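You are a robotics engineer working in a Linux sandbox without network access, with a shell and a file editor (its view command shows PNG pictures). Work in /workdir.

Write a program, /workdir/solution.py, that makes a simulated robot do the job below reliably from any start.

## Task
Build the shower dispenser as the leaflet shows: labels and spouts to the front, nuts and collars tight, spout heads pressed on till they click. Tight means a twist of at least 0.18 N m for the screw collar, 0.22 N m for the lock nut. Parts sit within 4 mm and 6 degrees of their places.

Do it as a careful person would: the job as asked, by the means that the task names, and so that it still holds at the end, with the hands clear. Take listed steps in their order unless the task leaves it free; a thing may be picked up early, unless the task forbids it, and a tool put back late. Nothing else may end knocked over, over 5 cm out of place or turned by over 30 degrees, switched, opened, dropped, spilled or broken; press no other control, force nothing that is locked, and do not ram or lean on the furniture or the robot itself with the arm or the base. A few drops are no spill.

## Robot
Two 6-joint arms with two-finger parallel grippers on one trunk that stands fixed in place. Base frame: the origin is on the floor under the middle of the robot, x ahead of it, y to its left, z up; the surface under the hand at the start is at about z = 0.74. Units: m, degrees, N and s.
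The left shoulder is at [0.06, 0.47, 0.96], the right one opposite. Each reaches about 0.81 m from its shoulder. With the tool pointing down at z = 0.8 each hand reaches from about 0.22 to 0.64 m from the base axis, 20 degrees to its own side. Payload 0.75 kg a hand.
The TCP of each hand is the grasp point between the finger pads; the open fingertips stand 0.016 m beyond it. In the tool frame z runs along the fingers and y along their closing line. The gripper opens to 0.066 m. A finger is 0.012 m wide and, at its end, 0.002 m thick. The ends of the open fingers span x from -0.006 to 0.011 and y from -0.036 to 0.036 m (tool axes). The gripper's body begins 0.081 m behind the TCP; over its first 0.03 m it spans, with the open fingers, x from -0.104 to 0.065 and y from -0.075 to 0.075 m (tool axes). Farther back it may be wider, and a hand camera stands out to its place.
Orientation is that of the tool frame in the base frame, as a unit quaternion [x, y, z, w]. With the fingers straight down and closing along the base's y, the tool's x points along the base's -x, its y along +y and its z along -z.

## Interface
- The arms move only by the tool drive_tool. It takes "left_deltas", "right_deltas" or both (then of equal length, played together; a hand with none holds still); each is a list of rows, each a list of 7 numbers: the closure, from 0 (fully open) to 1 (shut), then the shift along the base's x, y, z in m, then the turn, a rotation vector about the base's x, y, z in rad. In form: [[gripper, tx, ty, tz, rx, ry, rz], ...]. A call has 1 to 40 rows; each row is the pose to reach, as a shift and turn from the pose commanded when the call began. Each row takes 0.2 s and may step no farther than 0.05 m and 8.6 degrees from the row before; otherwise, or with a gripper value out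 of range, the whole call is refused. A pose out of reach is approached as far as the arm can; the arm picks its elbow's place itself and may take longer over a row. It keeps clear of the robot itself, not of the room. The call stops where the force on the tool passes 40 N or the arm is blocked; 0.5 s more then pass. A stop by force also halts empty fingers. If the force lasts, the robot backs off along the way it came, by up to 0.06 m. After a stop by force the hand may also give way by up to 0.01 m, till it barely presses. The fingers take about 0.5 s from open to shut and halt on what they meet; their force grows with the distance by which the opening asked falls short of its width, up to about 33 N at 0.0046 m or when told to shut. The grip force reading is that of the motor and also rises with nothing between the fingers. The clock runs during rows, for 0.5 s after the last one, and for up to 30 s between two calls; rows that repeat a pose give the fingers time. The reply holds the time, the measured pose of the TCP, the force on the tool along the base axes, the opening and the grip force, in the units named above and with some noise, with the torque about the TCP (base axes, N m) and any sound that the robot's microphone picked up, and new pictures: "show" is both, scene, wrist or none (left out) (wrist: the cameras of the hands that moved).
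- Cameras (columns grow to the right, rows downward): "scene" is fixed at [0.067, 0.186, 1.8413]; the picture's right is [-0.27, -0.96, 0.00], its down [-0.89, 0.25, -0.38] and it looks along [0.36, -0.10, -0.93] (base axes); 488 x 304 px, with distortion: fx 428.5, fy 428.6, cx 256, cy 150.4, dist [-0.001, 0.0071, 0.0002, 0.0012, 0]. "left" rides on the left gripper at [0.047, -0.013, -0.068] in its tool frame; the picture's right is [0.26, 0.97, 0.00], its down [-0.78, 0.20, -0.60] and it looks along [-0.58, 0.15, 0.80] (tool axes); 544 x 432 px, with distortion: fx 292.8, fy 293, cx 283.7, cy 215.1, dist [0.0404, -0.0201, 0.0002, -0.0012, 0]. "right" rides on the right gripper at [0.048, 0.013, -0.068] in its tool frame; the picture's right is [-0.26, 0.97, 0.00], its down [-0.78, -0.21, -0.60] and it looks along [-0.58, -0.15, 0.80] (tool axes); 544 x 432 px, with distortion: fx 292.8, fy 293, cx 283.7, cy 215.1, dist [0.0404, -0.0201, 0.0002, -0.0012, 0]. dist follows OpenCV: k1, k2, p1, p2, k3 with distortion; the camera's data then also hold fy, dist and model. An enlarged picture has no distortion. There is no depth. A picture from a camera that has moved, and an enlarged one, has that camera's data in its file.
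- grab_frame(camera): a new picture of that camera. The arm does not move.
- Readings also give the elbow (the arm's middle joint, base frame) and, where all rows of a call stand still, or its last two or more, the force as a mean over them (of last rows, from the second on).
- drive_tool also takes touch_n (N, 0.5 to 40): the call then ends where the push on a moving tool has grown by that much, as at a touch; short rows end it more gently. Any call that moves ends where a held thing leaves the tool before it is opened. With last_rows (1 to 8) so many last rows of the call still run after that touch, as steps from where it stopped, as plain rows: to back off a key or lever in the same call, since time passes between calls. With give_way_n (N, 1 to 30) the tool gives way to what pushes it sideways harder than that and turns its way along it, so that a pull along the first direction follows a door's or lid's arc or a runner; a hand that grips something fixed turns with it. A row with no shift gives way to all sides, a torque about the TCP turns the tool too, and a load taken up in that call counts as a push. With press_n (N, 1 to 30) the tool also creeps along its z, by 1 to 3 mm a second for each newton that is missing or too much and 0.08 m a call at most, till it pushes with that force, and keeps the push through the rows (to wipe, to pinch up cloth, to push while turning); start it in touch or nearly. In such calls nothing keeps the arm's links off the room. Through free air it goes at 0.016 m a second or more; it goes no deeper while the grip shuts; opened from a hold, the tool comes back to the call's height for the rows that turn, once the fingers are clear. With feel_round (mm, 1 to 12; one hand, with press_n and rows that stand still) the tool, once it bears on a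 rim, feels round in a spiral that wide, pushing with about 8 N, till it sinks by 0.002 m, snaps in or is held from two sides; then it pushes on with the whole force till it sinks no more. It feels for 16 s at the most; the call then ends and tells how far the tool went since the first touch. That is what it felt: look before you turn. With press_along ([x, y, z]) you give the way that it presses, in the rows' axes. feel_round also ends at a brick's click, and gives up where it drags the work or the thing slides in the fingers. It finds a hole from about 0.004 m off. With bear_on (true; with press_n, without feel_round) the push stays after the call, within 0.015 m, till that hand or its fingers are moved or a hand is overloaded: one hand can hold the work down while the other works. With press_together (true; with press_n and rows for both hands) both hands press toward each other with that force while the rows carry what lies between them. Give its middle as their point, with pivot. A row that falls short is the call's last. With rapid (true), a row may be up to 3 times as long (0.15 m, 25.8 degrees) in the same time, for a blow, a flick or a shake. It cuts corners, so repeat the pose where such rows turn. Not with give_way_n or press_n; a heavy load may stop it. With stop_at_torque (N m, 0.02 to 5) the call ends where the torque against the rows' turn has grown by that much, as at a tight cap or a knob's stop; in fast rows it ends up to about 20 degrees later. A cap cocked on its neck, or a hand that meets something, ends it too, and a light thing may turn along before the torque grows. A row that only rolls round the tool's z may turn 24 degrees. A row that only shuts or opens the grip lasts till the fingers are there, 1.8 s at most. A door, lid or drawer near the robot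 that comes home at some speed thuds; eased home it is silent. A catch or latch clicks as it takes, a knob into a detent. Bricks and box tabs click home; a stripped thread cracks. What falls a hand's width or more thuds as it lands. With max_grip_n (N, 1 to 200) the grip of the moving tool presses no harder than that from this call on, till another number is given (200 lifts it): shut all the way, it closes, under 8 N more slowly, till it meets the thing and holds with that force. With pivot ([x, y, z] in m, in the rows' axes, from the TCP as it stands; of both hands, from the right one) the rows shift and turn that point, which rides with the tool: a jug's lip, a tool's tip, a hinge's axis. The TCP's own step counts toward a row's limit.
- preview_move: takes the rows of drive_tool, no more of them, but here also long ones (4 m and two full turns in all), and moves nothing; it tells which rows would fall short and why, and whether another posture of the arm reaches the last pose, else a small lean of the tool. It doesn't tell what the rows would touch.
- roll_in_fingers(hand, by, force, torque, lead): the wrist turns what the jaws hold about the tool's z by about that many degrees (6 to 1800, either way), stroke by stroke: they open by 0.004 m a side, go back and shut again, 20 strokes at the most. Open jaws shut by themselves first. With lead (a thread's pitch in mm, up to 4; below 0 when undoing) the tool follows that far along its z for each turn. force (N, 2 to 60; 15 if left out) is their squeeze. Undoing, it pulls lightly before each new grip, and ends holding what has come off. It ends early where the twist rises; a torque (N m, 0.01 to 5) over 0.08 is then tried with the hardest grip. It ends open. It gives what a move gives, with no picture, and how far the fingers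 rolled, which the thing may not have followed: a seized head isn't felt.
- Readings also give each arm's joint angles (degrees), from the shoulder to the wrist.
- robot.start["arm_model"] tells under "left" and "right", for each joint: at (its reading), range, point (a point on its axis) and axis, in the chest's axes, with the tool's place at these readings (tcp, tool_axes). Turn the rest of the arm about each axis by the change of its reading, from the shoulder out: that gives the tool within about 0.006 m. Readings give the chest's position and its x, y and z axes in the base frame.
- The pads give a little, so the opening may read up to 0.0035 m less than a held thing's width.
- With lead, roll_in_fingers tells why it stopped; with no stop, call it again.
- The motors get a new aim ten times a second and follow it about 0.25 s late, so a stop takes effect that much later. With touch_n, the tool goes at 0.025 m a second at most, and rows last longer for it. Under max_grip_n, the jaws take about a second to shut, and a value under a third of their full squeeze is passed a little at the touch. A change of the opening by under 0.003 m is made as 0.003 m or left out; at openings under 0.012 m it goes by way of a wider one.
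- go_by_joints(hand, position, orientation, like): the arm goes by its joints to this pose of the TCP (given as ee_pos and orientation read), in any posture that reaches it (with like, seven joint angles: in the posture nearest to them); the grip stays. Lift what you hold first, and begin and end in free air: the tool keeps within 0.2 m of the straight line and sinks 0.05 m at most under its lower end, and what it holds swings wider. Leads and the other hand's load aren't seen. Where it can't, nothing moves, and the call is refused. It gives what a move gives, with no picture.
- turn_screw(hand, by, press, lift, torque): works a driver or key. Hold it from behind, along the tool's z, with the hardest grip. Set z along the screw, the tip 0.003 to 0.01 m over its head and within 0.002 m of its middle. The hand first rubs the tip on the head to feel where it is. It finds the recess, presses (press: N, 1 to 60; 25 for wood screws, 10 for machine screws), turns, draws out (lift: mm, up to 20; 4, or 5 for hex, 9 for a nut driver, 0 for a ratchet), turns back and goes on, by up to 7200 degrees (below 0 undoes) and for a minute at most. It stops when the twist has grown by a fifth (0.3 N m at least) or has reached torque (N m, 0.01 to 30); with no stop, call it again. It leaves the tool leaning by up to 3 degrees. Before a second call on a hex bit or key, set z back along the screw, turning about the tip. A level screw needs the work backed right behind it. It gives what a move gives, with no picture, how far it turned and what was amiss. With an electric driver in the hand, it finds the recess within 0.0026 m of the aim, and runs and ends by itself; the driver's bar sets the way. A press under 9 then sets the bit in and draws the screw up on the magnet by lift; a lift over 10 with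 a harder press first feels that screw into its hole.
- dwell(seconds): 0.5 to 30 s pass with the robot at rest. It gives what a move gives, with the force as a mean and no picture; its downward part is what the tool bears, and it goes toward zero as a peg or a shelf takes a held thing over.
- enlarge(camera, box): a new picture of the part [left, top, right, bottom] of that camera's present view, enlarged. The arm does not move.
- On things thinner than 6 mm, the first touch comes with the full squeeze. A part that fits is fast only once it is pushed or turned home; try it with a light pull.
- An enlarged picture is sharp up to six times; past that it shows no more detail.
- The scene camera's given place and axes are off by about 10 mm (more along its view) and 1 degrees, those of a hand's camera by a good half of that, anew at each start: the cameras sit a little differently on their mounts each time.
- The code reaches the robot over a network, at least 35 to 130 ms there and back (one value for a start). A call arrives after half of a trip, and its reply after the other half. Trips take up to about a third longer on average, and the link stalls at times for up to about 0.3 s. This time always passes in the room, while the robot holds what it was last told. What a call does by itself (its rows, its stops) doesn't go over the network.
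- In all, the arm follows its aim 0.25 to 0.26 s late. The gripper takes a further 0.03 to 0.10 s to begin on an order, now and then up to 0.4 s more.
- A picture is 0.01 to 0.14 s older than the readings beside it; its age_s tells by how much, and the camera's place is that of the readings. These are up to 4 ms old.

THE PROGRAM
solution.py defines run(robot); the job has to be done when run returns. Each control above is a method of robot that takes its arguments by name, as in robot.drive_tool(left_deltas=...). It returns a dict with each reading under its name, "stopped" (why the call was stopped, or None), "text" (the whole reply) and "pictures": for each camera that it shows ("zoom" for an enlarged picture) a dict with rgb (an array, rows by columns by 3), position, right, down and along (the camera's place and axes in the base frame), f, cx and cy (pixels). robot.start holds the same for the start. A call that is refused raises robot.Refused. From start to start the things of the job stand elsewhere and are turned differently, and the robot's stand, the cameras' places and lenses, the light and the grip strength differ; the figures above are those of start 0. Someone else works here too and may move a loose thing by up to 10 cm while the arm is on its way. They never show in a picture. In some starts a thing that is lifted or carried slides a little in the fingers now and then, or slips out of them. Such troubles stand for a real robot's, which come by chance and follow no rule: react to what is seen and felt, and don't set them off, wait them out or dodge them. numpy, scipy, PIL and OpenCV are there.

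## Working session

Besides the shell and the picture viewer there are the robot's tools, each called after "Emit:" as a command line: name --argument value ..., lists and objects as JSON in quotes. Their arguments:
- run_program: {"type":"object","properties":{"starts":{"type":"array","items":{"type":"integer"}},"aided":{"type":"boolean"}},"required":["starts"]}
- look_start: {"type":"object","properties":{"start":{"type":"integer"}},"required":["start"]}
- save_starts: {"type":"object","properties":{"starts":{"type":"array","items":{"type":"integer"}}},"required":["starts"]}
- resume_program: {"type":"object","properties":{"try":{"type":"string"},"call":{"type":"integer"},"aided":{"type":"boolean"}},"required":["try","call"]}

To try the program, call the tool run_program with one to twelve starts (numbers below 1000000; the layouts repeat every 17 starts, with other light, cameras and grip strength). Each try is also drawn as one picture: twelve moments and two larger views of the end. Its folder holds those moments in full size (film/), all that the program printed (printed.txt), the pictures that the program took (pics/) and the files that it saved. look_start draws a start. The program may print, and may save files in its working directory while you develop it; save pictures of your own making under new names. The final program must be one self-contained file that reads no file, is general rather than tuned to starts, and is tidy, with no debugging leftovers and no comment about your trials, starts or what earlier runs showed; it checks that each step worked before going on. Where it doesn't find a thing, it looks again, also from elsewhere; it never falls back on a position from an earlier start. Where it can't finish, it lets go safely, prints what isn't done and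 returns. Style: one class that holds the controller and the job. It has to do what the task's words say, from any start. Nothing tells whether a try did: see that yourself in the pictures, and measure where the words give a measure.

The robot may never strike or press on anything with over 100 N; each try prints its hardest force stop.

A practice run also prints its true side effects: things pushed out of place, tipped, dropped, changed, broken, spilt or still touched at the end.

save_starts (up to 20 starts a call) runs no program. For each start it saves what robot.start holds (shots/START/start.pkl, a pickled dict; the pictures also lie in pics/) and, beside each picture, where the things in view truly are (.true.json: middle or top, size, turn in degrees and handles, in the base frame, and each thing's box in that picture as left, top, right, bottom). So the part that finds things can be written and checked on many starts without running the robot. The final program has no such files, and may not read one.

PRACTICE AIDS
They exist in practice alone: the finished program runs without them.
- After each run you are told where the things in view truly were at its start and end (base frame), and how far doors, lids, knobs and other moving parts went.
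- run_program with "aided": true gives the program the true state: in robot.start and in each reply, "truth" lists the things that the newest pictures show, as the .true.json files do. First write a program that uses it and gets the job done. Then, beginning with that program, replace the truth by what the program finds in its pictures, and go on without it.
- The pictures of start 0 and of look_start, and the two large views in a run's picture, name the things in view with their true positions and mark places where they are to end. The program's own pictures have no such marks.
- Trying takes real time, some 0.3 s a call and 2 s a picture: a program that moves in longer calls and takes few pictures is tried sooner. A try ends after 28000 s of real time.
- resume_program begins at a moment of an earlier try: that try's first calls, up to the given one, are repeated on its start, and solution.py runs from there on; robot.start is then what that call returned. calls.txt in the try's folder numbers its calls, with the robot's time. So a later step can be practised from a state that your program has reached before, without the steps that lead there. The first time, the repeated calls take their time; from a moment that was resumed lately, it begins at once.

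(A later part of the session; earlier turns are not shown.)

```bash
cd /workdir && cat src/i_move.py src/j_work.py
```

```text
    # ------------------------------------------------------------ finding a way

    def obstacles(self, hand):
        load = self.loads[hand]
        return [one for one in self.things + self.unknown if not load or one is not load.part]

    def room(self, hand, joints):
        """The least room that the arm and its load have at these readings."""
        balls, load = arm_balls(hand, self.true_joints(hand, joints), self.opening(hand)), self.loads[hand]
        if load:
            balls = np.r_[balls, shape_balls(load.part.shape, self.tool(hand, joints) @ load.hold)]
        return clearances(balls, self.obstacles(hand)).min()

    def stretch(self, hand, start, end):
        """Readings from start to end; a load stays upright on the way. None where that cannot be."""
        if not self.loads[hand]:
            return joint_path(hand, start, end)
        first, last = self.tool(hand, start), self.tool(hand, end)
        wrists = [apply(pose, (0, 0, -TOOL_LENGTH)) for pose in (first, last)]
        yaw = yaw_of(last @ inverse(first))
        rest = rotvec(turn_z(-yaw) @ (last @ inverse(first))[:3, :3])
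        for swing in (yaw, yaw - np.sign(yaw) * 2 * np.pi):
            count = 1 + int(max(norm(wrists[1] - wrists[0]) + 0.15 * abs(swing), 0.3 * (abs(swing) + norm(rest))) / 0.028)
            path = [start]
            for share in np.arange(1, count + 1) / count:
                axes = turn_z(share * swing) @ turn(share * rest) @ first[:3, :3]
                wrist = wrists[0] + share * (wrists[1] - wrists[0])
                joints = self.joints_for(hand, frame(wrist + TOOL_LENGTH * axes[:, 2], axes), path[-1])
                if joints is None or abs(joints - path[-1]).max() > 20 * DEG:
                    break
                path.append(joints)
            if len(path) > count and abs(path[-1] - end).max() < 2 * DEG:
                return path[1:-1] + [end]
        return None

    def lifted(self, hand, joints, height, aside=(0, 0, 0), yaw=0.0):
        """The readings with the tool raised to a height, drawn toward the shoulder where it must be."""
        pose = self.tool(hand, joints)
        pose = frame(pose[:3, 3] + aside + max(0.0, height - pose[2, 3]) * UP, turn_z(yaw) @ pose[:3, :3])
        inward = unit((shoulder_of(hand) - pose[:3, 3]) * (1, 1, 0))
        for pull in np.arange(0, 0.2, 0.01):
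            found = self.joints_for(hand, shifted(pose, pull * inward), joints)
            if found is not None and found[2] > 24 * DEG:
                return found
        return None

    def route(self, hand, goal):
        """A path of readings to the goal that keeps clear of everything."""
        start = self.joints[hand]
        ends = [(self.tool(hand, joints), self.room(hand, joints)) for joints in (start, goal)]

        def is_clear(joints):
            pose = self.tool(hand, joints)
            aways = [(norm((pose - end)[:3, 3]) + 0.05 * norm((pose - end)[:3, :3]), room) for end, room in ends]
            return self.room(hand, joints) > min([0.02] + [room - 2 * MM + 0.12 * away for away, room in aways])

        def detours():
            yield []
            for height in np.arange(min(end[2, 3] for end, _ in ends) + 0.04, 1.16, 0.04):
                yield [self.lifted(hand, joints, height) for joints in (start, goal)]
            for _ in range(300):
                height, aside = self.random.uniform(0.9, 1.2), self.random.normal(0, (0.07, 0.1, 0))
                middle = self.lifted(hand, (start, goal)[self.random.integers(2)], height, aside, self.random.normal())
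                raised = [self.lifted(hand, joints, self.random.uniform(height - 0.15, height)) for joints in (start, goal)]
                yield [raised[0], middle, raised[1]]

        for stops in detours():
            if any(stop is None for stop in stops) or not all(is_clear(stop) for stop in stops):
                continue
            corners = [start] + stops + [goal]
            pieces = [self.stretch(hand, *pair) for pair in zip(corners, corners[1:])]
            if None in pieces:
                continue
            path = [joints for piece in pieces for joints in piece + piece[-1:]]
            if all(is_clear(joints) and is_clear((joints + before) / 2) for before, joints in zip([start] + path, path)):
                return path
        raise Setback("no clear way for the %s arm" % hand)

    def travel(self, hand, goal):
        """Go round everything to a pose or to joint readings."""
        goal = self.joints_for(hand, goal) if goal.ndim == 2 else goal
        if goal is None:
            raise Setback("out of the %s arm's reach" % hand)
        if self.drive({hand: self.route(hand, goal)})["stopped"]:
            raise Setback("the %s arm was stopped on its way" % hand)

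    def line_to(self, hand, pose, step, start=None):
        """Readings along a straight line to a pose."""
        joints = self.joints[hand] if start is None else start
        first = self.tool(hand, joints)
        move = gap(first, pose)
        count, path = 1 + int(max(norm(move[:3]), 0.3 * norm(move[3:])) / step), []
        for share in np.arange(1, count + 1) / count:
            joints = self.joints_for(hand, first @ nudge(share * move), joints)
            if joints is None:
                raise Setback("out of the %s arm's reach" % hand)
            path.append(joints)
        return path

    def glide(self, hand, pose, step=0.015, **options):
        path = self.line_to(hand, pose, step)
        return self.drive({hand: path + path[-1:]}, **options)

    def steady(self, hand, pose, point, tolerance, tries=4):
        """Go to a pose again until a point of the tool stands over its place within the tolerance."""
        for _ in range(tries):
            miss = apply(self.tool(hand), point) - apply(pose, point)
            if norm(miss * (1, 1, 0.6)) < tolerance:
                break
            self.glide(hand, pose)

    def park(self, hand):
        if abs(self.joints[hand] - self.park_joints(hand)).max() > 5 * DEG:
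            self.travel(hand, self.park_joints(hand))

    # ------------------------------------------------------------ choosing grasps

    def grasp_options(self, part, place, slack, keys=None, quick=False):
        """The cost, the best azimuth and the opening of every grasp that a hand can make on the part at this place."""
        sort, options = part.sort, {}
        near = [one for one in self.things if one is not part
                and distances(one.shape, apply(inverse(one.pose), place.pose[None, :3, 3]))[0] < 0.33]
        near.append(thing(part.name, part.shape, place.pose))
        for hand, (index, way) in itertools.product(HANDS, enumerate(sort.grips)):
            for lean, azimuth in itertools.product(way.leans, way.azimuths):
                key = (hand, index, lean, azimuth % sort.period)
                if keys is not None and key not in keys:
                    continue
                pose = place.pose @ grasp_pose(way, azimuth, lean)
                cost, bound = way.cost + (lean / 45) ** 2, options.get(key, (np.inf,))[0]
                steps = []
                for shift in ((place.depth + HOVER) * UP, 0, -0.03 * pose[:3, 2], -STAND_OFF * pose[:3, 2]):
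                    steps.append(self.joints_for(hand, shifted(pose, shift), steps[0] if steps else None))
                    cost += strain(steps[-1]) / 3
                    if cost >= bound:
                        break
                for joints in steps:
                    if not quick and cost < bound:
                        balls = arm_balls(hand, self.true_joints(hand, joints), gape(way, slack))
                        cost += crowding(balls, near) / 2
                if cost < bound:
                    options[key] = (cost, azimuth, gape(way, slack))
        return options

    def table_rests(self, part):
        """Free places on the table where a part can be set down for another grasp."""
        others = [one for one in self.things if one is not part and one.name != "table"]
        rests = []
        for _ in range(1500):
            x, y = self.base[:2, 3] + self.random.uniform((-0.22, -0.42), (0.1, 0.42))
            pose = flat(x, y, self.random.uniform(-np.pi, np.pi))
            if x > 0.22 and clearances(shape_balls(part.shape, pose), others).min() > 0.02:
                rests.append(berth(pose))
        return rests[:160]

    def plan_leg(self, part, goal, rests=None):
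        """The next carry that brings a part toward its goal: straight there, or to a rest on the way."""
        def best_leg(starts, ends, place):
            legs = [SimpleNamespace(cost=starts[key][0] + ends[key][0], hand=key[0], way=part.sort.grips[key[1]],
                                    lean=key[2], azimuth=starts[key][1], gape=starts[key][2],
                                    end_azimuth=ends[key][1], span=ends[key][-1], place=place)
                    for key in starts if key in ends]
            return min(legs, key=lambda leg: leg.cost, default=SimpleNamespace(cost=np.inf))

        def relay(rest, quick):
            options = self.grasp_options(part, rest, WIDE_SLACK, starts.keys() | ends.keys(), quick)
            leg = best_leg(starts, options, rest)
            leg.cost += RELAY_COST + min(best_leg(options, ends, goal).cost,
                                         40 + 50 * norm((rest.pose - goal.pose)[:2, 3]))
            return leg

        starts = self.grasp_options(part, part, WIDE_SLACK)
        for key, (cost, *rest) in self.grasp_options(part, part, NARROW_SLACK).items():
            starts.setdefault(key, (cost + 2, *rest))
        ends = self.stroke_options(part, goal) if part.sort.thread else self.grasp_options(part, goal, NARROW_SLACK)
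        legs = [best_leg(starts, ends, goal)]
        if starts and ends and legs[0].cost > RELAY_COST + 2:
            rests = self.table_rests(part) if rests is None else rests
            legs += [relay(rest, False) for rest in sorted(rests, key=lambda rest: relay(rest, True).cost)[:12]]
        leg = min(legs, key=lambda leg: leg.cost)
        if leg.cost == np.inf:
            raise Setback("no grasp found for the %s" % part.name)
        return leg
    # ------------------------------------------------------------ following parts in pictures

    def fit_thing(self, views, one, spread, about=None, guesses=60):
        """Fit a thing's edges; it may shift and turn about a frame, by default its own, with this spread."""
        about = one.pose if about is None else about
        inner = inverse(about) @ one.pose
        others = [(other.shape, other.pose) for other in self.things
                  if other is not one and other.name != "table"
                  and norm((other.pose - one.pose)[:2, 3]) < 0.3]

        def pose(values):
            return about @ nudge(values) @ inner

        fit = fit_edges([(view, lambda values, view=view: visible_edges(one.shape, pose(values), view.camera[:3, 3], others),
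                          lambda values, view=view: inverse(view.camera) @ pose(values)) for view in views],
                        spread, guesses)
        fit.pose = pose(fit.values)
        return fit

    def see_resting(self, view, part, spread=4 * MM, rise=0.7 * MM):
        """Note the pose of a part that stands upright about where it is thought to be."""
        turns = 0.01 * DEG if part.sort.period < 90 else spread / (0.03 + part.shape.high[1])
        fit = self.fit_thing([view], part, [spread, spread, rise, 0.2 * DEG, 0.2 * DEG, turns])
        if fit.share < 0.3:
            raise Setback("the %s is not where it was" % part.name)
        part.pose = flat(*fit.pose[:2, 3], yaw_of(fit.pose), fit.pose[2, 3])

    def see_load(self, hand):
        """Look how the part sits in the fingers."""
        load = self.loads[hand]
        if self.opening(hand) < load.width - 1.5 * MM:
            raise Setback("the %s slipped out" % load.part.name)
        view = self.look(hand)
        fit = self.fit_thing([view], load.part, [2 * MM, 0.7 * MM, 2 * MM, 1.5 * DEG, 3 * DEG, 1.5 * DEG],
                             self.tool(hand) @ frame(load.way.pads), 100)
        if fit.share > 0.3:
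            load.part.pose, load.hold = fit.pose, inverse(self.tool(hand)) @ fit.pose

    # ------------------------------------------------------------ picking and placing

    def pick(self, part, leg):
        hand, grasp = leg.hand, grasp_pose(leg.way, leg.azimuth, leg.lean)
        if part.shape.high[1] > 0.05:
            self.see_resting(self.peer(part.pose[:3, 3], [hand], UP), part)
        self.set_fingers({hand: leg.gape})
        self.travel(hand, part.pose @ grasp @ frame((0, 0, -STAND_OFF)))
        self.see_resting(self.look(hand), part)
        self.glide(hand, part.pose @ grasp @ frame((0, 0, -0.028)))
        self.see_resting(self.look(hand), part, 2 * MM)
        pose = part.pose @ grasp
        self.glide(hand, pose, 8 * MM)
        self.steady(hand, pose, leg.way.pads, 1.2 * MM, 2)
        if gap(self.tool(hand), pose)[2] > 4 * MM:
            raise Setback("the fingers do not get round the %s" % part.name)
        self.set_fingers({hand: 0})
        width = self.opening(hand)
        if not max(0.4 * MM, leg.way.width - 5 * MM) < width < leg.way.width + 2.5 * MM:
            raise Setback("the fingers missed the %s" % part.name)
        hold = inverse(self.tool(hand)) @ part.pose
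        hold[1, 3] = inverse(grasp)[1, 3]
        self.loads[hand] = SimpleNamespace(part=part, hold=hold, way=leg.way, width=width, origin=berth(part.pose, part.depth))
        self.glide(hand, shifted(pose, (part.depth + HOVER) * UP), 8 * MM)
        self.see_load(hand)

    def tool_for(self, hand, pose, height=0.0, aside=(0, 0)):
        """The tool's pose that puts the load at a pose, or so far above and beside it."""
        return shifted(pose, np.r_[aside, height]) @ inverse(self.loads[hand].hold)

    def insert(self, hand, pose, depth):
        """Lower the load to its seat; where it sticks on the way, lift it a little and try beside."""
        load = self.loads[hand]
        aside, clear = np.zeros(2), depth + 3 * MM
        for attempt in range(14):
            self.glide(hand, self.tool_for(hand, pose, clear, aside), 6 * MM)
            self.steady(hand, self.tool_for(hand, pose, clear, aside), load.hold[:3, 3], 0.6 * MM, 3)
            height = aim = clear
            while aim > -12 * MM:
                aim = min(max(height - 10 * MM, -3 * MM), aim - 2 * MM)
                self.glide(hand, self.tool_for(hand, pose, aim, aside), 3 * MM, free=False)
                height = (load.part.pose - pose)[2, 3]
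                touches = self.push(hand) > 2.5
                if height < (min(3.5 * MM, 0.6 * depth or 1) if touches else 1.5 * MM):
                    return
                if touches:
                    break
            clear = height + 2.5 * MM
            aside = 0.6 * MM * np.sqrt(attempt + 1) * turn_z(2.4 * attempt)[:2, 0]
        raise Setback("the %s does not go into its place" % load.part.name)

    def let_go(self, hand, way):
        self.loads[hand] = None
        self.set_fingers({hand: gape(way, NARROW_SLACK)})
        self.glide(hand, self.tool(hand) @ frame((0, 0, -0.03)), 8 * MM)
        self.glide(hand, self.tool(hand) @ frame((0, 0, 0.03 - STAND_OFF)))

    def press_on(self, hand, pose):
        """Press the load down, harder and harder, until it clicks."""
        for force in range(7, 26, 3):
            if "snap" in self.sounds:
                return
            goal = self.line_to(hand, self.tool_for(hand, pose), 1)[-1]
            lead = -force * jacobian(hand, goal, pose[:3, 3])[2] / STIFFNESS
            self.drive({hand: [goal] * 3}, free=False, lead=lead)
        if "snap" not in self.sounds:
            raise Setback("the %s does not click" % self.loads[hand].part.name)

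    def carry(self, part, leg):
        """Take a part to the leg's place, fasten it there if it is to be, and look how it sits."""
        hand, place = leg.hand, leg.place
        self.park(other_hand(hand))
        self.pick(part, leg)
        pose = place.pose @ frame(axes=turn_z((leg.end_azimuth - leg.azimuth) * DEG))
        self.travel(hand, self.tool_for(hand, pose, place.depth + HOVER))
        self.see_load(hand)
        self.sounds.clear()
        self.insert(hand, shifted(pose, place.rise * UP), place.depth - place.rise)
        if place.rise and part.sort.thread:
            self.screw_on(part, leg)
        elif place.rise:
            self.press_on(hand, pose)
        self.let_go(hand, leg.way)
        part.pose, part.depth = pose, place.depth
        self.see_resting(self.look(hand), part, 2 * MM, 1.5 * MM)
```

```bash
cd /workdir && cat src/k_screw.py src/l_stock.py src/m_job.py
```

```text
    # ------------------------------------------------------------ screwing

    def stroke_options(self, part, place):
        """For each hand and lean, the best arc to turn a part through at this place: cost, start, opening, span."""
        way, options = part.sort.grips[0], {}
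        opening = gape(way, NARROW_SLACK)
        near = [one for one in self.things if one is not part] + [thing(part.name, part.shape, place.pose)]
        azimuths = range(360, -180, -15)
        for hand, lean in itertools.product(HANDS, LEANS):
            rolls, costs = [], []
            for azimuth in azimuths[:24]:
                pose = place.pose @ grasp_pose(way, azimuth, lean)
                joints = self.joints_for(hand, pose)
                cost = (strain(joints) + strain(self.joints_for(hand, shifted(pose, (place.depth + HOVER) * UP)))) / 2
                if cost < np.inf:
                    cost += crowding(arm_balls(hand, self.true_joints(hand, joints), opening), near) / 2
                costs.append(cost)
                rolls.append(0 if joints is None else joints[5])
            for first, steps in itertools.product(range(24), range(3, 11)):
                arc = np.arange(first, first + steps + 1) % 24
                cost = np.take(costs, arc).mean() + (lean / 45) ** 2 + 16 / steps
                smooth = abs(np.diff(np.take(rolls, arc))).max() < 60 * DEG
                if smooth and cost < options.get((hand, 0, lean, 0), (np.inf,))[0]:
                    options[hand, 0, lean, 0] = (cost, azimuths[first], opening, 15 * steps)
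        return options

    def twist(self, hand, pose, grasp, start, end, **options):
        """Turn the hand about a part's axis, in degrees; gives the wrist's torque against tightening."""
        path = [self.joints[hand]]
        for azimuth in np.linspace(start, end, 2 + int(abs(end - start) / 6.5))[1:]:
            path.append(self.joints_for(hand, pose @ frame(axes=turn_z(azimuth * DEG)) @ grasp, path[-1]))
            if path[-1] is None:
                raise Setback("out of the %s arm's reach" % hand)
        reply = self.drive({hand: path[1:] + path[-1:]}, free=self.closures[hand] < 1, **options)
        axis = self.tool(hand)[:3, 2]
        return np.dot(reply[hand + "_moment"], axis) / axis[2]

    def screw_on(self, part, leg):
        """Start the load on its thread, then turn it down stroke by stroke till the wrist feels it tight."""
        hand, way, place, start = leg.hand, leg.way, leg.place, leg.end_azimuth
        grasp, thread = grasp_pose(way, 0, leg.lean), part.sort.thread
        held = frame(axes=turn_z(-leg.azimuth * DEG)) @ inverse(self.loads[hand].hold)
        azimuth = start - leg.span
        self.twist(hand, shifted(place.pose, (place.rise - 3 * MM) * UP), held, start, azimuth)
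        self.loads[hand] = None
        idle, best, seated, turned = [], 0.0, False, 0.0
        while turned < 1.6 * thread.turns * 360 + 720:
            turned += start - azimuth
            part.pose = pose = shifted(place.pose, place.rise * max(0.0, 1 - turned / 360 / thread.turns) * UP)
            self.set_fingers({hand: gape(way, NARROW_SLACK)}, max_grip_n=200)
            self.twist(hand, pose, grasp, azimuth, start)
            self.steady(hand, pose @ grasp_pose(way, start, leg.lean), way.pads, (0.8 if seated else 2) * MM, 3)
            self.set_fingers({hand: 0}, max_grip_n=200 if seated else 16)
            if self.opening(hand) < way.width - 6 * MM:
                raise Setback("the fingers missed the %s" % part.name)
            if seated:
                twists = [0.0]
                for azimuth in range(start - 4, start - min(leg.span, 60) - 1, -4):
                    twists.append(self.twist(hand, pose, grasp, azimuth + 4, azimuth) - np.median(idle or [0.2]))
                    if twists[-1] > thread.aim and twists[-2] > thread.enough or self.opening(hand) < way.width - 6 * MM:
                        break
                print("   tight", np.round(twists, 2))
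                held_twist = np.minimum(twists[1:], twists[:-1]).max()
                if held_twist > thread.enough and (max(twists) > thread.aim or best > thread.enough):
                    return
                best, seated = held_twist, max(twists) > 0.12
            else:
                torque = self.twist(hand, pose, grasp, start, start - leg.span, stop_at_torque=0.12)
                azimuth = yaw_of(inverse(pose) @ self.tool(hand) @ inverse(grasp)) / DEG
                azimuth = start - leg.span / 2 + wrap(azimuth - start + leg.span / 2, 360)
                seated = bool(self.reply["stopped"])
                idle += [] if seated else [torque]
                print("   run", round(start - azimuth), round(torque, 2), self.opening(hand), self.reply["stopped"])
        raise Setback("the %s does not come tight" % part.name)
    # ------------------------------------------------------------ taking stock

    def survey(self):
        """Pictures of the table's two ends from above; they also tell each camera's colour cast."""
        views = []
        for x, y, lean in ((0.25, 0.5, -12), (0.39, 0.55, 0), (0.52, 0.52, 0), (0.59, 0.4, 18), (0.48, 0.26, 0),
                           (0.36, 0.28, 0), (0.25, 0.26, -15)):
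            poses = {hand: frame((x, SIDE[hand] * y, 1.08), tool_axes(0, lean * DEG)) for hand in HANDS}
            self.swing({hand: self.joints_for(hand, pose) for hand, pose in poses.items()})
            views += [self.look(hand) for hand in HANDS]
        grid = level_grid(self.base[:2, 3] - (0.03, 0), (0.22, 0.6), 0.01)
        for hand in HANDS:
            maps = [from_above(view, grid, TABLE) for view in views if view.hand == hand]
            self.whites[hand] = np.median(np.concatenate([picture[seen] for picture, seen in maps]), 0)
        return views

    def candidates(self, part, views, grid, stances):
        """The likeliest poses of a part, each fitted to the pictures that show it best."""
        others, fits = [one for one in self.things if one is not part], []
        along = 2 * MM + 0.05 * part.shape.high[1]
        spread = [2 * MM, along, 0.7 * MM, 0.1 * DEG, 0.1 * DEG, 1 * MM / part.shape.high[1] if part.sort.period > 60 else 1e-4]
        for stance in stances:
            for score, part.pose in likely_poses(views, others, grid, part.sort, stance, 3):
                fit = self.fit_thing(best_views(views, others, part, 4), part, spread, part.pose @ inverse(stance))
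                fit.worth = score * fit.share * (fit.share > 0.36)
                fits.append(fit)
        return sorted(fits, key=lambda fit: -fit.worth)

    def find(self, part, views, grid, stances):
        """Find a part on a piece of the table; in doubt, look at the likely places and at those least seen."""
        for attempt in range(9):
            fits = self.candidates(part, views, grid, stances)
            if fits[0].worth > 0.13 - 0.01 * attempt:
                part.pose = fits[0].pose
                return
            if attempt % 2:
                cover = cv2.blur(fuse_level(views, [], grid, TABLE + 0.02)[2], (25, 25))
                cover = cover + self.random.uniform(0, 0.02, cover.shape) + (grid[..., 0] < 0.2)
                spot = np.r_[grid.reshape(-1, 2)[cover.argmin()], TABLE]
            else:
                spot = apply(fits[attempt // 2 % len(fits)].pose, part.shape.high * UP)
            try:
                views.append(self.peer(spot, side=None if attempt else UP))
            except Setback as trouble:
                print(trouble)
        raise Setback("the %s was not found" % part.name)

    def read_label(self, flask, views):
        """Take the face of a flask that most likely bears the label as its front; says whether that is sure."""
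        flask.faces = flask.faces + sum(label_signs(view, self.things, flask) for view in views)
        face = flask.faces.argmax()
        flask.pose, flask.faces = flask.pose @ frame(axes=turn_z(face * np.pi / 2)), np.roll(flask.faces, -face)
        return flask.faces[0] - flask.faces[1:].max() > 0.2

    def take_stock(self, views):
        """Find the leaflet, every part and the racks that some of them stand in."""
        views = [self.locate_view(view) for view in views + self.survey()]
        table = level_grid((0.51, 0), (0.34, 0.7), CELL)
        behind = level_grid(self.base[:2, 3] + (0.2, 0), (0.16, 0.4), CELL)
        for sort in [LEAFLET] + FLASKS + [PUMP] * 3 + [YOKE, PAN, GRID] + SIGNS + [HEAD] * 3 + [NUT] * 2 + [COLLAR] * 3:
            part = thing(sort.name, sort.shape, None, sort)
            self.find(part, views, behind if sort is LEAFLET else table, [sort.stance])
            part.depth = sort.depth
            self.things.append(part)
        for shape, sorts in ((SIGN_RACK, SIGNS), (PUMP_RACK, [PUMP]), (YOKE_RESTS, [YOKE])):
            places = np.array([part.pose[:2, 3] for part in self.parts(*sorts)])
            along = np.linalg.svd(places - places.mean(0))[2][0] if len(places) > 1 else self.parts(*sorts)[0].pose[:2, 1]
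            self.things.append(thing("rack", shape, flat(*places.mean(0), np.arctan2(-along[0], along[1]))))
        self.unknown = []
        for flask in self.parts(*FLASKS):
            if not self.read_label(flask, views):
                self.read_label(flask, [self.peer(apply(flask.pose, 0.06 * UP), side=-flask.pose[:3, 0])])

    def parts(self, *sorts):
        return [one for sort in sorts for one in self.things if one.sort is sort]
    # ------------------------------------------------------------ the job

    def seat(self, x, y, z, depth, rise=0.0):
        """A place on the base, given in millimetres."""
        return berth(self.base @ frame(np.array([x, y, z]) * MM), depth * MM, rise * MM)

    def steps(self):
        """The leaflet's steps in their order: a sort of part, its seat, and rests for a change of grasp."""
        slots = [self.seat(-42, y, 22, 14) for y in POCKETS]
        necks = [self.seat(0, y, 18.4, 119) for y in POCKETS]
        yield PAN, self.seat(-80.1, 0, 6, 6), None
        yield GRID, self.seat(-80.1, 0, 10, 14), None
        for sort, slot in zip(SIGNS[::-1], slots[::-1]):
            yield sort, slot, slots
        for sort, y in zip(FLASKS[::-1], POCKETS[::-1]):
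            yield sort, self.seat(0, y, 6, 30), None
        yield YOKE, self.seat(0, 0, 112.3, 25), None
        for y in POSTS:
            yield NUT, self.seat(0, y, 116.3, 9.5, 4.5), None
        for neck in necks:
            yield PUMP, neck, necks
        for y in POCKETS:
            yield COLLAR, self.seat(0, y, 124, 46.3, 6.2), None
        for y in POCKETS:
            yield HEAD, self.seat(0, y, 160.3, 10.5, 4.7), None

    def sits(self, part, seat):
        """Whether a part was last seen well within the tolerances of its seat."""
        miss = gap(seat.pose, part.pose)
        return (norm(miss[:3]) < 3.5 * MM and norm(miss[3:5]) < 4 * DEG
                and (part.sort.period < 90 or abs(wrap(miss[5], part.sort.period * DEG)) < 4 * DEG))

    def next_leg(self, parts, seat, rests):
        """Of like parts, the one that is best brought toward a seat now, with the leg to do it."""
        plans = []
        for part in parts:
            free = rests and [rest for rest in rests if rest is not seat and not any(
                norm((one.pose - rest.pose)[:3, 3]) < 0.01 for one in self.things)]
            try:
                plans.append((part, self.plan_leg(part, seat, free)))
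            except Setback:
                if part is parts[-1] and not plans:
                    raise
        return min(plans, key=lambda plan: plan[1].cost)

    def fit(self, sort, seat, rests):
        """Bring a part of this sort into its seat, and start over where a step does not work out."""
        parts = [part for part in self.parts(sort) if not part.home]
        for _ in range(8):
            part, leg = self.next_leg(parts, seat, rests)
            parts = [part]
            try:
                self.carry(part, leg)
                if leg.place is seat and any(sort is flask for flask in FLASKS) and part.faces[0] < 0.3:
                    self.read_label(part, [self.peer(apply(part.pose, 0.06 * UP), side=-part.pose[:3, 0])])
            except Setback as trouble:
                print("Setback:", trouble)
                self.recover(part, leg)
                continue
            if leg.place is seat and self.sits(part, seat):
                part.home = True
                return
        raise Setback("the %s could not be fitted" % sort.name)

    def put_back(self, hand):
        """Return the load to where it came from."""
        load = self.loads[hand]
        self.glide(hand, shifted(self.tool(hand), HOVER * UP), 8 * MM)
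        self.travel(hand, self.tool_for(hand, load.origin.pose, load.origin.depth + HOVER))
        self.see_load(hand)
        self.insert(hand, load.origin.pose, load.origin.depth)
        self.let_go(hand, load.way)

    def recover(self, part, leg):
        """Free the hand and find the part anew."""
        hand = leg.hand
        if self.loads[hand] and self.opening(hand) > self.loads[hand].width - 1.5 * MM:
            self.put_back(hand)
        else:
            self.let_go(hand, leg.way)
        last = part.pose
        self.things = [one for one in self.things if one is not part]
        self.unknown = [thing("anything near", NEAR_LOAD, flat(*last[:2, 3]))]
        spot = np.r_[last[:2, 3], TABLE]
        views = [self.peer(spot + shift, side=UP) for shift in ((-0.07, 0, 0), (0.07, 0, 0))]
        stances = [frame((last[2, 3] - TABLE) * UP)] + [np.eye(4)] * (last[2, 3] > TABLE + 3 * MM)
        self.find(part, views, level_grid(last[:2, 3], (0.16, 0.16), CELL), stances)
        if norm((part.pose - last)[:3, 3]) > 0.01:
            part.depth, part.faces = 0.0, np.zeros(4)
        self.things.append(part)
        self.unknown = []

    def build(self):
        self.take_stock(self.get_ready())
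        for step in self.steps():
            self.fit(*step)
        for hand in HANDS:
            self.park(hand)
```

```bash
cd /workdir && cat lib.py devjob.py mock.py lg.sh fs.py t30.py
```

```text
import glob as _g,pickle,json,os,sys,time
_src="\n\n".join(open(_f).read() for _f in sorted(_g.glob("/workdir/src/*.py"))); import linecache as _lc; _lc.cache["SRC"]=(len(_src),None,_src.splitlines(True),"SRC"); exec(compile(_src,"SRC","exec"))
sys.path.insert(0,'/workdir')
from scipy.optimize import least_squares
from ld import gam,sheet
np.set_printoptions(linewidth=200,suppress=True)
def draw(v,pts,scale=1.5,g=0.6,col=(255,0,0),im=None):
    if im is None: im=cv2.resize(gam(v.rgb,g),None,fx=scale,fy=scale,interpolation=cv2.INTER_CUBIC)
    for u in pts:
        if abs(u).max()<5000: cv2.circle(im,tuple(np.round(((u+.5)*scale-.5)*16).astype(int)),14,col,-1,cv2.LINE_AA,4)
    return im
def truth(s):
    T={}
    for f in _g.glob(f'/workdir/shots/{s%17}/pics/*.true.json'):
        for t in json.load(open(f))['things']: T[(t['name'],tuple(t['centre']))]=t
    return list(T.values())
def pack(v):
    d=dict(vars(v)); d['rgb']=cv2.imencode('.png',v.rgb)[1]; d['blurred']={}; d['free']=None; return d
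def unpack(d):
    v=SimpleNamespace(**d); v.rgb=cv2.imdecode(d['rgb'],1); v.free=np.ones(v.rgb.shape[:2],np.uint8); v.blurred={}; return v
def f3(a,k=1): return np.round(np.asarray(a)*k,2)
def six(g): return np.round(np.asarray(g)*np.r_[[1e3]*3,[1/DEG]*3],2)
def freefit(views,build,place,G,gsig,n_pose,psig,iters=6,reach0=6,groups=None,spacing=4,ps=None,wid0=2.5,others=None):
    """joint fit of named geometry G (build(ns)->pieces) and per-group pose values; place(v,p)->model in camera"""
    global steps_along
    keep_steps=steps_along
    steps_along=lambda l,sp:(np.arange(max(2,round(round(l+.137,-1)/sp)))+.5)/max(2,round(round(l+.137,-1)/sp))
    groups=groups or list(range(len(views))); ng=max(groups)+1
    g0=np.array(list(G.values()),float); g=g0.copy(); ps=np.zeros((ng,n_pose)) if ps is None else ps.copy(); k=len(g)
    gs=np.array([gsig.get(n,gsig['*']) for n in G]); mk=lambda g:sample_shape(build(SimpleNamespace(**dict(zip(G,g)))),spacing)
    for it in range(iters):
        wid=max(0.7,wid0*0.7**it)
        H=np.zeros((k+ng*n_pose,)*2); b=np.zeros(len(H)); S=mk(g); Sd=[mk(g+1e-3*e) for e in np.eye(k)]; sh=[]
        for v,gi in zip(views,groups):
            M=place(v,ps[gi]); eye=inverse(M)[:3,3]
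            pts,ways=shape_edges(S,eye); px=project(v,apply(M,pts))
            keep=shows(v,px)&~hidden_by(S,pts,eye)
            if keep.sum()<3: sh.append(0); continue
            runs=(project(v,apply(M,pts+ways/2))-project(v,apply(M,pts-ways/2)))[keep]; n=unit(runs[:,::-1]*(1,-1)); px=px[keep]
            J=np.zeros((len(px),k+n_pose))
            for a in range(k):
                q=shape_edges(Sd[a],eye)[0]
                if len(q)==len(pts): J[:,a]=((project(v,apply(M,q[keep]))-px)*n).sum(1)/1e-3
            for a in range(n_pose):
                J[:,k+a]=((project(v,apply(place(v,ps[gi]+1e-5*np.eye(n_pose)[a]),pts[keep]))-px)*n).sum(1)/1e-5
            off,st=edge_peaks(v,px,runs,n,int(max(reach0,3*wid))); v.blurred={}
            vote=st/(1+(off/wid)**2)**2; bi=vote.argmax(1); vote=vote[np.arange(len(bi)),bi]; off=off[np.arange(len(bi)),bi]
            ix=np.r_[np.arange(k),k+gi*n_pose+np.arange(n_pose)]; w=vote/max(1,wid**2)
            H[np.ix_(ix,ix)]+=(J.T*w)@J; b[ix]+=(w*off)@J; sh.append(vote.mean())
        pr=1/np.r_[gs,np.tile(psig,ng)]**2
        d=np.linalg.solve(H+np.diag(pr),b-pr*np.r_[g-g0,ps.ravel()])
        g+=d[:k]; ps+=d[k:].reshape(ng,n_pose)
    sd=np.sqrt(np.diag(np.linalg.inv(H+np.diag(pr))))[:k]; S=mk(g); steps_along=keep_steps
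    print('share',np.round(sh,2) if len(sh)<20 else np.mean(sh)); print(', '.join(f'{n}={a:.2f}'+('?' if s>.3 else '') for n,a,s in zip(G,g,sd)))
    return dict(zip(G,g)),ps,S
exec(open('/workdir/lib.py').read())
class Dev(DispenserJob):
    def __init__(s,robot):
        sys.stdout=open('log.txt','w',buffering=1); s.views=[]; s.t0=time.time(); s.tag=''; s.extra={}
        super().__init__(robot)
    def look(s,hand,box=None):
        v=super().look(hand,box); v.tag=s.tag; s.views.append(v)
        if s.whites and len(s.views)>70: s.views[-12].blurred={}
        return v
    def zoom_at(s,hand,P,k):
        p=dict(cx=283.7,cy=215.1,f=292.8); c=apply(inverse(s.tool(hand)@s.mount(hand)),P)
        u=p['cx']+p['f']*c[0]/c[2]; v=p['cy']+p['f']*c[1]/c[2]; w,h=544/k/2,432/k/2
        u=np.clip(u,w,544-w); v=np.clip(v,h,432-h); return s.look(hand,[u-w,v-h,u+w,v+h])
    def save(s,name='x'):
        pickle.dump(dict(views=[pack(v) for v in s.views],sightings=s.sightings,mounts=s.mounts,errors=s.errors,base=s.base,extra=s.extra,rec=s.robot.rec if isinstance(s.robot,Count) else None,moves=getattr(s,'moves',None)),open(name+'.pkl','wb'))
def loadx(path):
    D=pickle.load(open(_g.glob(path+'/x.pkl')[0],'rb')); D['views']=[unpack(d) for d in D['views']]; return D
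def which(robot):
    p=robot.start['left_ee_pos']+robot.start['right_ee_pos'] if isinstance(robot.start['left_ee_pos'],list) else np.r_[robot.start['left_ee_pos'],robot.start['right_ee_pos']]
    P=[pickle.load(open(f'/workdir/shots/{s}/start.pkl','rb')) for s in range(17)]
    return int(np.argmin([norm(np.r_[q['left_ee_pos'],q['right_ee_pos']]-p) for q in P]))
CORN=np.array([(x,y,z) for x in (-.104,.07) for y in (-.075,.075) for z in (-.06,-.13)]+[(0,-.035,.016),(0,.035,.016)])
def offline(path):
    D=loadx(path); j=DispenserJob.__new__(DispenserJob); j.__dict__.update(D); j.drifts={h:np.zeros(6) for h in HANDS}; return j
SIGN,FLASK=SIGNS[0],FLASKS[0]
KIND={'flask':FLASK,'sign':SIGN,'pan':PAN,'grid':GRID,'yoke':YOKE,'nut':NUT,'insert':PUMP,'collar':COLLAR,'head':HEAD}
def furnish(j,s,extra=()):
    """dev: things from the truth"""
    j.things=j.things[:2]+[thing('base',BASE,j.base),thing('leaflet',LEAFLET,j.base@frame((.19,0,0),turn_y(20*DEG)))]
    for t in truth(s):
        k=KIND[t['name'].split()[-1]]; P=flat(*t['centre'][:2],(t['yaw']+90)*DEG,{SIGN.name:.744,PUMP.name:.748,YOKE.name:.752}.get(k.name,.74))
        if k is HEAD: P=P@frame((.0165,0,0))
        p=thing(t['name'],k.shape,P,k); p.depth={SIGN.name:.01,PUMP.name:.119}.get(k.name,0.); j.things.append(p)
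    for k,x,y,a in extra: j.things.append(thing(k.name,k.shape,flat(x,y,a*DEG),k))
    for k,S in ((SIGN,SIGN_RACK),(PUMP,PUMP_RACK),(YOKE,YOKE_RESTS)):
        Q=[p.pose for p in j.things if p.sort is k]; c=np.mean([q[:2,3] for q in Q],0); j.things.append(thing(k.name+' rack',S,flat(*c,yaw_of(Q[0]))))
def parts(j,k): return [p for p in j.things if p.sort is k]
def legstr(l): return f'{l.hand[0]} g{round(l.way.width*1e3)} lean{l.lean} az{l.azimuth}>{l.end_azimuth} c{l.cost:.1f}'
class Count:
    def __init__(s,r,n=0): s.r=r; s.n=n; s.rec=[(n,'start',{},{a:b for a,b in r.start.items() if a not in('pictures','arm_model')})]; s.start=r.start; s.Refused=r.Refused
    def __getattr__(s,k):
        f=getattr(s.r,k)
        def g(**kw):
            s.n+=1; r=f(**kw)
            s.rec.append((s.n,k,kw,{a:b for a,b in r.items() if a!='pictures'})); return r
        return g
class Lab(Dev):
    def __init__(s,robot,resume=None):
        if resume is None: super().__init__(Count(robot)); s.npic=0; return
        sys.stdout=open('log.txt','w',buffering=1); s.__dict__.update(pickle.load(open(resume,'rb'))); s.views=[]; s.t0=time.time(); s.robot=Count(robot,s.ncall)
        K={k.name:k for k in list(KIND.values())+SIGNS+FLASKS+[LEAFLET]}
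        for t in s.things:
            if t.sort is not None: t.sort=K[t.sort.name]; t.shape=t.sort.shape
    def mark(s,name):
        s.ncall=s.robot.n; d={k:v for k,v in s.__dict__.items() if k not in('robot','views')}; d['reply']={k:v for k,v in s.reply.items() if k!='pictures'}
        pickle.dump(d,open(f'{name}_{s.ncall}.ck','wb')); print('== MARK',name,s.ncall,round(time.time()-s.t0))
    quiet=False
    def candidates(s,*a):
        s.quiet=True; F=super().candidates(*a); s.quiet=False; P=F[0].pose
        print(' cand',a[0].name,[f'{f.worth:.2f}/{f.share:.2f}' for f in F],f3(P[:3,3],1e3),round(yaw_of(P)/DEG),round(tilt_of(P)/DEG)); return F
    def fit_thing(s,views,one,spread,about=None,guesses=60):
        f=super().fit_thing(views,one,spread,about,guesses)
        if s.quiet: return f
        s.npic+=1; v=views[0]
        print(f'  fit#{s.npic} {one.name} {"rest" if about is None else "held"} share {f.share:.2f} n{f.count}',six(f.values))
        px=pixels_of(v,apply(f.pose,visible_edges(one.shape,f.pose,v.camera[:3,3])[0])); im=draw(v,px[shows(v,px)],1,.6)[::-1,::-1].copy()
        cv2.putText(im,f'{s.npic} {one.name} {f.share:.2f}',(5,20),0,.6,(255,255,0),2); cv2.imwrite(f'fit{s.npic:03d}.jpg',im[...,::-1]); v.fit=(s.npic,one.name,one.pose,f.pose,about,spread); return f
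    def carry(s,p,l):
        print('CARRY',p.name,legstr(l),'span',l.span,'call',s.robot.n,'to',f3(gap(s.base,l.place.pose)[:3],1e3)); super().carry(p,l); print(' RESULT',p.name,six(gap(l.place.pose,p.pose)))
    def read_label(s,f,V):
        r=super().read_label(f,V); print(' label',f.name,f3(f.faces),r); return r
    def take_stock(s,V):
        super().take_stock(V); s.mark('s00')
    def fit(s,k,seat,rests):
        s.nstep=getattr(s,'nstep',0); super().fit(k,seat,rests); s.nstep+=1; s.mark('s%02d'%s.nstep)
    def go_on(s,last=99):
        for st in list(s.steps())[getattr(s,'nstep',0):last]: s.fit(*st)
    def glide(s,hand,pose,step=.015,**o):
        r=super().glide(hand,pose,step,**o); L=s.loads[hand]; p=L.hold[:3,3] if L else np.array([.003,0,.009]); T=s.tool(hand)
        print(f'   {s.robot.n} glide{"" if o.get("free",True) else "*"} z{(apply(pose,p)[2]-TABLE)*1e3:.1f} miss',f3(apply(T,p)-apply(pose,p),1e3),'rot',f3(rotvec(T@inverse(pose))/DEG),'push %.1f'%s.push(hand),r['stopped'] or ''); return r
    def drive(s,paths,free=True,lead=0.,**o):
        b={h:(s.joints[h].copy(),s.aims[h].copy(),s.aims_along(h,paths[h],lead)[-1]) for h in paths}; r=super().drive(paths,free,lead,**o)
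        for h in paths: s.moves.append(dict(n=s.robot.n,hand=h,q0=b[h][0],aim0=b[h][1],aim=b[h][2],path=np.array(paths[h]),q=s.joints[h].copy(),after=s.aims[h].copy(),free=free,stopped=r['stopped'],F=r[h+'_ft_force'],M=r[h+'_moment'],load=s.loads[h] and s.loads[h].part.name))
        return r
    moves=[]
    def set_fingers(s,o,**k):
        r=super().set_fingers(o,**k); print('   fingers',{h:(round(w*1e3),r[h+'_gripper_width'],r[h+'_grasp_force']) for h,w in o.items()}); return r
    def note(s,r):
        t=r.get('text','')
        if r.get('heard'): print('   HEARD',r['heard'])
        if r.get('stopped') and 'torque' not in r['stopped']: print('   STOPPED',r['stopped'])
        return super().note(r)
    def relink(s):
        for L in s.loads.values():
            if L: assert any(L.part is t for t in s.things)
    def at(s,x,y,z,d): return berth(s.base@frame(np.array([x,y,z])*MM),d*MM)
    def do(s,p,goal,rests=None):
        for k in range(3):
            try:
                l=s.plan_leg(p,goal,rests); print(p.name,legstr(l)); print(' result',six(s.carry(p,l)))
                if l.place is goal: break
            except Setback as e:
                print(' SETBACK',e)
                for h in HANDS:
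                    if s.loads[h]: s.let_go(h); k=9
                if k==9: break
        s.mark(p.name.replace(' ','_'))
def fits(run,ids,out='v/a.png',cols=4,scale=.7):
    d=_g.glob(f'/workdir/runs/{run:03d}_*')[0] if isinstance(run,int) else run
    sheet([cv2.imread(f'{d}/fit{i:03d}.jpg')[...,::-1] for i in ids],out,cols,scale)
def observe(j,h,P,want,d=.3,n=3000):
    """dev: put the idle camera at about this direction of view"""
    o=HANDS[1-HANDS.index(h)]; B=arm_balls(o,j.true_joints(o,j.joints[o]),.066); rng=np.random.default_rng(0); best=None
    for t in range(n):
        az=np.arctan2(want[1],want[0])+rng.normal()*.4
        M=j.viewpoint(h,P,tool_axes(az+rng.normal()*.3,rng.uniform(0,70)*DEG,az),d*rng.uniform(.9,1.3)); q=j.joints_for(h,M)
        if q is None or q[2]<30*DEG: continue
        c=norm(unit(P-(M@j.mount(h))[:3,3])-unit(np.array(want,float)))
        if best is not None and c>best[0] or j.room(h,q)<.02: continue
        A=arm_balls(h,j.true_joints(h,q),.066)
        if (np.linalg.norm(A[:,None,:3]-B[None,:,:3],axis=2)-A[:,None,3]-B[None,:,3]).min()>.07: best=(c,q)
    j.travel(h,best[1])
def peek(j,h,P,k=6):
    v=j.zoom_at(h,P,k); j.npic+=1; cv2.imwrite(f'fit{j.npic:03d}.jpg',cv2.putText(gam(v.rgb)[::-1,::-1,::-1].copy(),f'{j.npic} c{j.robot.n}',(5,20),0,.6,(0,255,255),2)); print('  peek',j.npic)
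def plot(series,out='v/a.png',W=1300,H=170):
    """series: list of (name, [arrays])"""
    ims=[]
    for name,ys in series:
        im=np.full((H,W,3),255,np.uint8); lo=min(np.min(y) for y in ys); hi=max(np.max(y) for y in ys)+1e-9
        st=10**np.floor(np.log10((hi-lo)/2)); st*=5 if (hi-lo)/st>12 else 2 if (hi-lo)/st>7 else 1
        Y=lambda v:H-8-(np.asarray(v)-lo)/(hi-lo)*(H-16)
        for g in np.arange(np.ceil(lo/st)*st,hi,st): cv2.line(im,(45,int(Y(g))),(W,int(Y(g))),(210,210,210)); cv2.putText(im,'%g'%round(g,4),(0,int(Y(g))+4),0,.4,(0,0,0))
        for y,c in zip(ys,((255,0,0),(0,0,255),(0,150,0),(0,150,200))):
            P=np.c_[50+np.arange(len(y))*(W-60)/max(1,len(y)-1),Y(y)].astype(np.int32); cv2.polylines(im,[P],False,c,1,cv2.LINE_AA)
            for q in P: cv2.circle(im,tuple(q),2,c,-1)
        cv2.putText(im,name,(W-200,14),0,.5,(0,0,0)); ims.append(im)
    cv2.imwrite(out,np.vstack(ims))
def scatter(panels,out='v/a.png',W=440,H=330,cols=3):
    ims=[]
    for name,sets in panels:
        im=np.full((H,W,3),255,np.uint8); A=np.concatenate([np.c_[x,y] for x,y in sets if len(x)]); lo=np.percentile(A,.3,0); hi=np.percentile(A,99.7,0)+1e-9
        P=lambda x,y:(int(40+(x-lo[0])/(hi[0]-lo[0])*(W-50)),int(H-20-(y-lo[1])/(hi[1]-lo[1])*(H-30)))
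        for a in (0,1):
            st=10**np.floor(np.log10((hi[a]-lo[a])/2)); st*=5 if (hi[a]-lo[a])/st>14 else 2 if (hi[a]-lo[a])/st>7 else 1
            for g in np.arange(np.ceil(lo[a]/st)*st,hi[a],st):
                p,q=(P(g,lo[1]),P(g,hi[1])) if a==0 else (P(lo[0],g),P(hi[0],g)); cv2.line(im,p,q,(220,220,220)); cv2.putText(im,'%g'%round(g,4),(p[0]-8,H-5) if a==0 else (0,p[1]+4),0,.38,(0,0,0))
        for (x,y),c in zip(sets,((255,0,0),(0,0,255),(0,150,0),(0,150,200),(200,0,200),(0,0,0))):
            for u,v in zip(x,y): cv2.circle(im,P(u,v),1,c,-1)
        cv2.putText(im,name,(50,14),0,.5,(0,0,0)); ims.append(im)
    while len(ims)%cols: ims.append(ims[0]*0)
    cv2.imwrite(out,np.vstack([np.hstack(ims[i:i+cols]) for i in range(0,len(ims),cols)]))
exec(open('/workdir/devjob.py').read())
class MockRobot:
    class Refused(Exception): pass
    def __init__(s,n):
        s.start=pickle.load(open(f'/workdir/shots/{n%17}/start.pkl','rb')); s.q={h:read_joints(s.start,h) for h in HANDS}; s.aim={h:s.q[h]-slackness(h,s.q[h])[0] for h in HANDS}; s.w={h:.066 for h in HANDS}; s.t=0; s.n=0; s.job=None; s.tw=0; s.np=0
    def read(s,**k):
        r=dict(stopped=None,text='',pictures={}); r.update(k); s.n+=1
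        for h in HANDS:
            q=s.q[h]/DEG; r.update({h+'_joint angles':[q[0],q[1],0,*q[2:]],h+'_ee_pos':forward(h,s.q[h])[:3,3],h+'_gripper_width':s.w[h],h+'_grasp_force':0,h+'_ft_force':np.zeros(3)})
            r[h+'_moment']=np.array([0,0,s.tw])
        return r
    def grab_frame(s,camera): s.np+=1; return s.read(pictures={camera:s.start['pictures'][camera]})
    def drive_tool(s,**k):
        x={}
        for h in HANDS:
            R=k.get(h+'_deltas')
            if R is None: continue
            assert len(R)<=40; P=last=forward(h,s.aim[h]); s.t+=.5+.2*len(R)
            for r in R:
                Q=frame(P[:3,3]+r[1:4],turn(r[4:])@P[:3,:3]); g=gap(last,Q); assert norm(g[:3])<.05 and norm(g[3:])<8.6*DEG,g; last=Q
                a=backward(h,Q,s.aim[h]); s.aim[h]=s.aim[h] if a is None else a
                sag,play=slackness(h,s.q[h]); s.q[h]=np.clip(s.q[h],s.aim[h]+sag-play,s.aim[h]+sag+play)
            s.w[h]=max(.066*(1-R[-1][0]),s.job.leg.way.width-.001 if R[-1][0]==1 else 0)
        if 'stop_at_torque' in k:
            s.job.k=getattr(s.job,'k',0)+1
            if s.job.k%4==0: x['stopped']='torque'; s.tw=.7
        if s.job.pressing: x['heard']='snap'
        return s.read(**x)
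class Mock(DispenserJob):
    pressing=False
    def fit_thing(s,views,one,spread,about=None,guesses=60): return SimpleNamespace(share=1,pose=one.pose)
    def read_label(s,f,V): return True
    def press_on(s,*a): s.pressing=True; super().press_on(*a); s.pressing=False
    def carry(s,p,l):
        s.leg=l; s.robot.tw=0; print(p.name.split()[-1],legstr(l)+(f' s{l.span}' if p.sort.thread else ''),end=' | ',flush=True); super().carry(p,l)
    def recover(s,p,l): raise ValueError('recover')
def mock(n,things=None):
    R=MockRobot(n); j=R.job=Mock(R); j.unknown=[]; K={k.name:k for k in list(KIND.values())+SIGNS+FLASKS+[LEAFLET]}
    j.things=things or pickle.load(open(f'/workdir/v/things{n}.pkl','rb')); T={t['name']:t for t in truth(n)}
    for t in j.things:
        t.faces=np.ones(4)
        if t.sort is not None: t.sort=K[t.name]; t.shape=t.sort.shape; t.depth=t.sort.depth
        if 'flask' in t.name: t.pose=flat(*t.pose[:2,3],(T[t.name]['yaw']+90)*DEG)
        if t.name=='base': j.base=t.pose
    if not any(t.name=='rack' for t in j.things):
      for shape, sorts in ((SIGN_RACK, SIGNS), (PUMP_RACK, [PUMP]), (YOKE_RESTS, [YOKE])):
        places = np.array([part.pose[:2, 3] for part in j.parts(*sorts)])
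        along = np.linalg.svd(places - places.mean(0))[2][0] if len(places) > 1 else j.parts(*sorts)[0].pose[:2, 1]
        j.things.append(thing("rack", shape, flat(*places.mean(0), np.arctan2(-along[0], along[1]))))
    j.leg=SimpleNamespace(way=SimpleNamespace(width=0)); j.swing({h:j.park_joints(h) for h in HANDS}); return j
if __name__=='__main__':
    import traceback,io
    for n in eval(sys.argv[1]):
        j=mock(n); t0=time.time(); print('\nstart',n); _print=print
        def print(*a,**k):
            if not str(a[0]).startswith('   '): _print(*a,**k)
        try:
            for st in j.steps(): j.fit(*st)
        except Exception: _print(traceback.format_exc()[-900:])
        print=_print; print('\n cpu',round(time.time()-t0),'sim',round(j.robot.t),'calls',j.robot.n,'pics',j.robot.np)
#!/bin/bash
grep -v -E "^   ([0-9]+ glide|fingers)" runs/$1/log.txt | sed -e 's/  */ /g' | cut -c1-${2:-150}
exec(open('/workdir/devjob.py').read())
r=int(sys.argv[1]); L=sorted(_g.glob('/workdir/runs/%03d_*/fit*.jpg'%r)); ids=[int(f[-7:-4]) for f in L]
if len(sys.argv)>4: ids=eval(sys.argv[4])
fits(r,ids,cols=int(sys.argv[2]),scale=float(sys.argv[3]))
exec(open('/workdir/devjob.py').read())
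L=[]
for run,ids in eval(sys.argv[1]):
    D=pickle.load(open(f'runs/{run}/x.pkl','rb')); K={k.name:k for k in list(KIND.values())+SIGNS+FLASKS}
    for d in D['views']:
        if 'fit' in d and d['fit'][0] in ids:
            v=unpack(d); n,name,P0,P,ab,sp=v.fit; mask_fingers(v,D['mounts'][v.hand])
            px=pixels_of(v,apply(P,visible_edges(K[name].shape,P,v.camera[:3,3])[0])); px=px[shows(v,px)]
            c=np.clip(px.mean(0),(135,108),(544-135,432-108)).astype(int); k=3
            im=draw(v,px,k,.6)[(c[1]-108)*k:(c[1]+108)*k,(c[0]-135)*k:(c[0]+135)*k]; L.append(im[::-1,::-1].copy())
sheet(L,'v/a.png',int(sys.argv[2]),float(sys.argv[3]))
```

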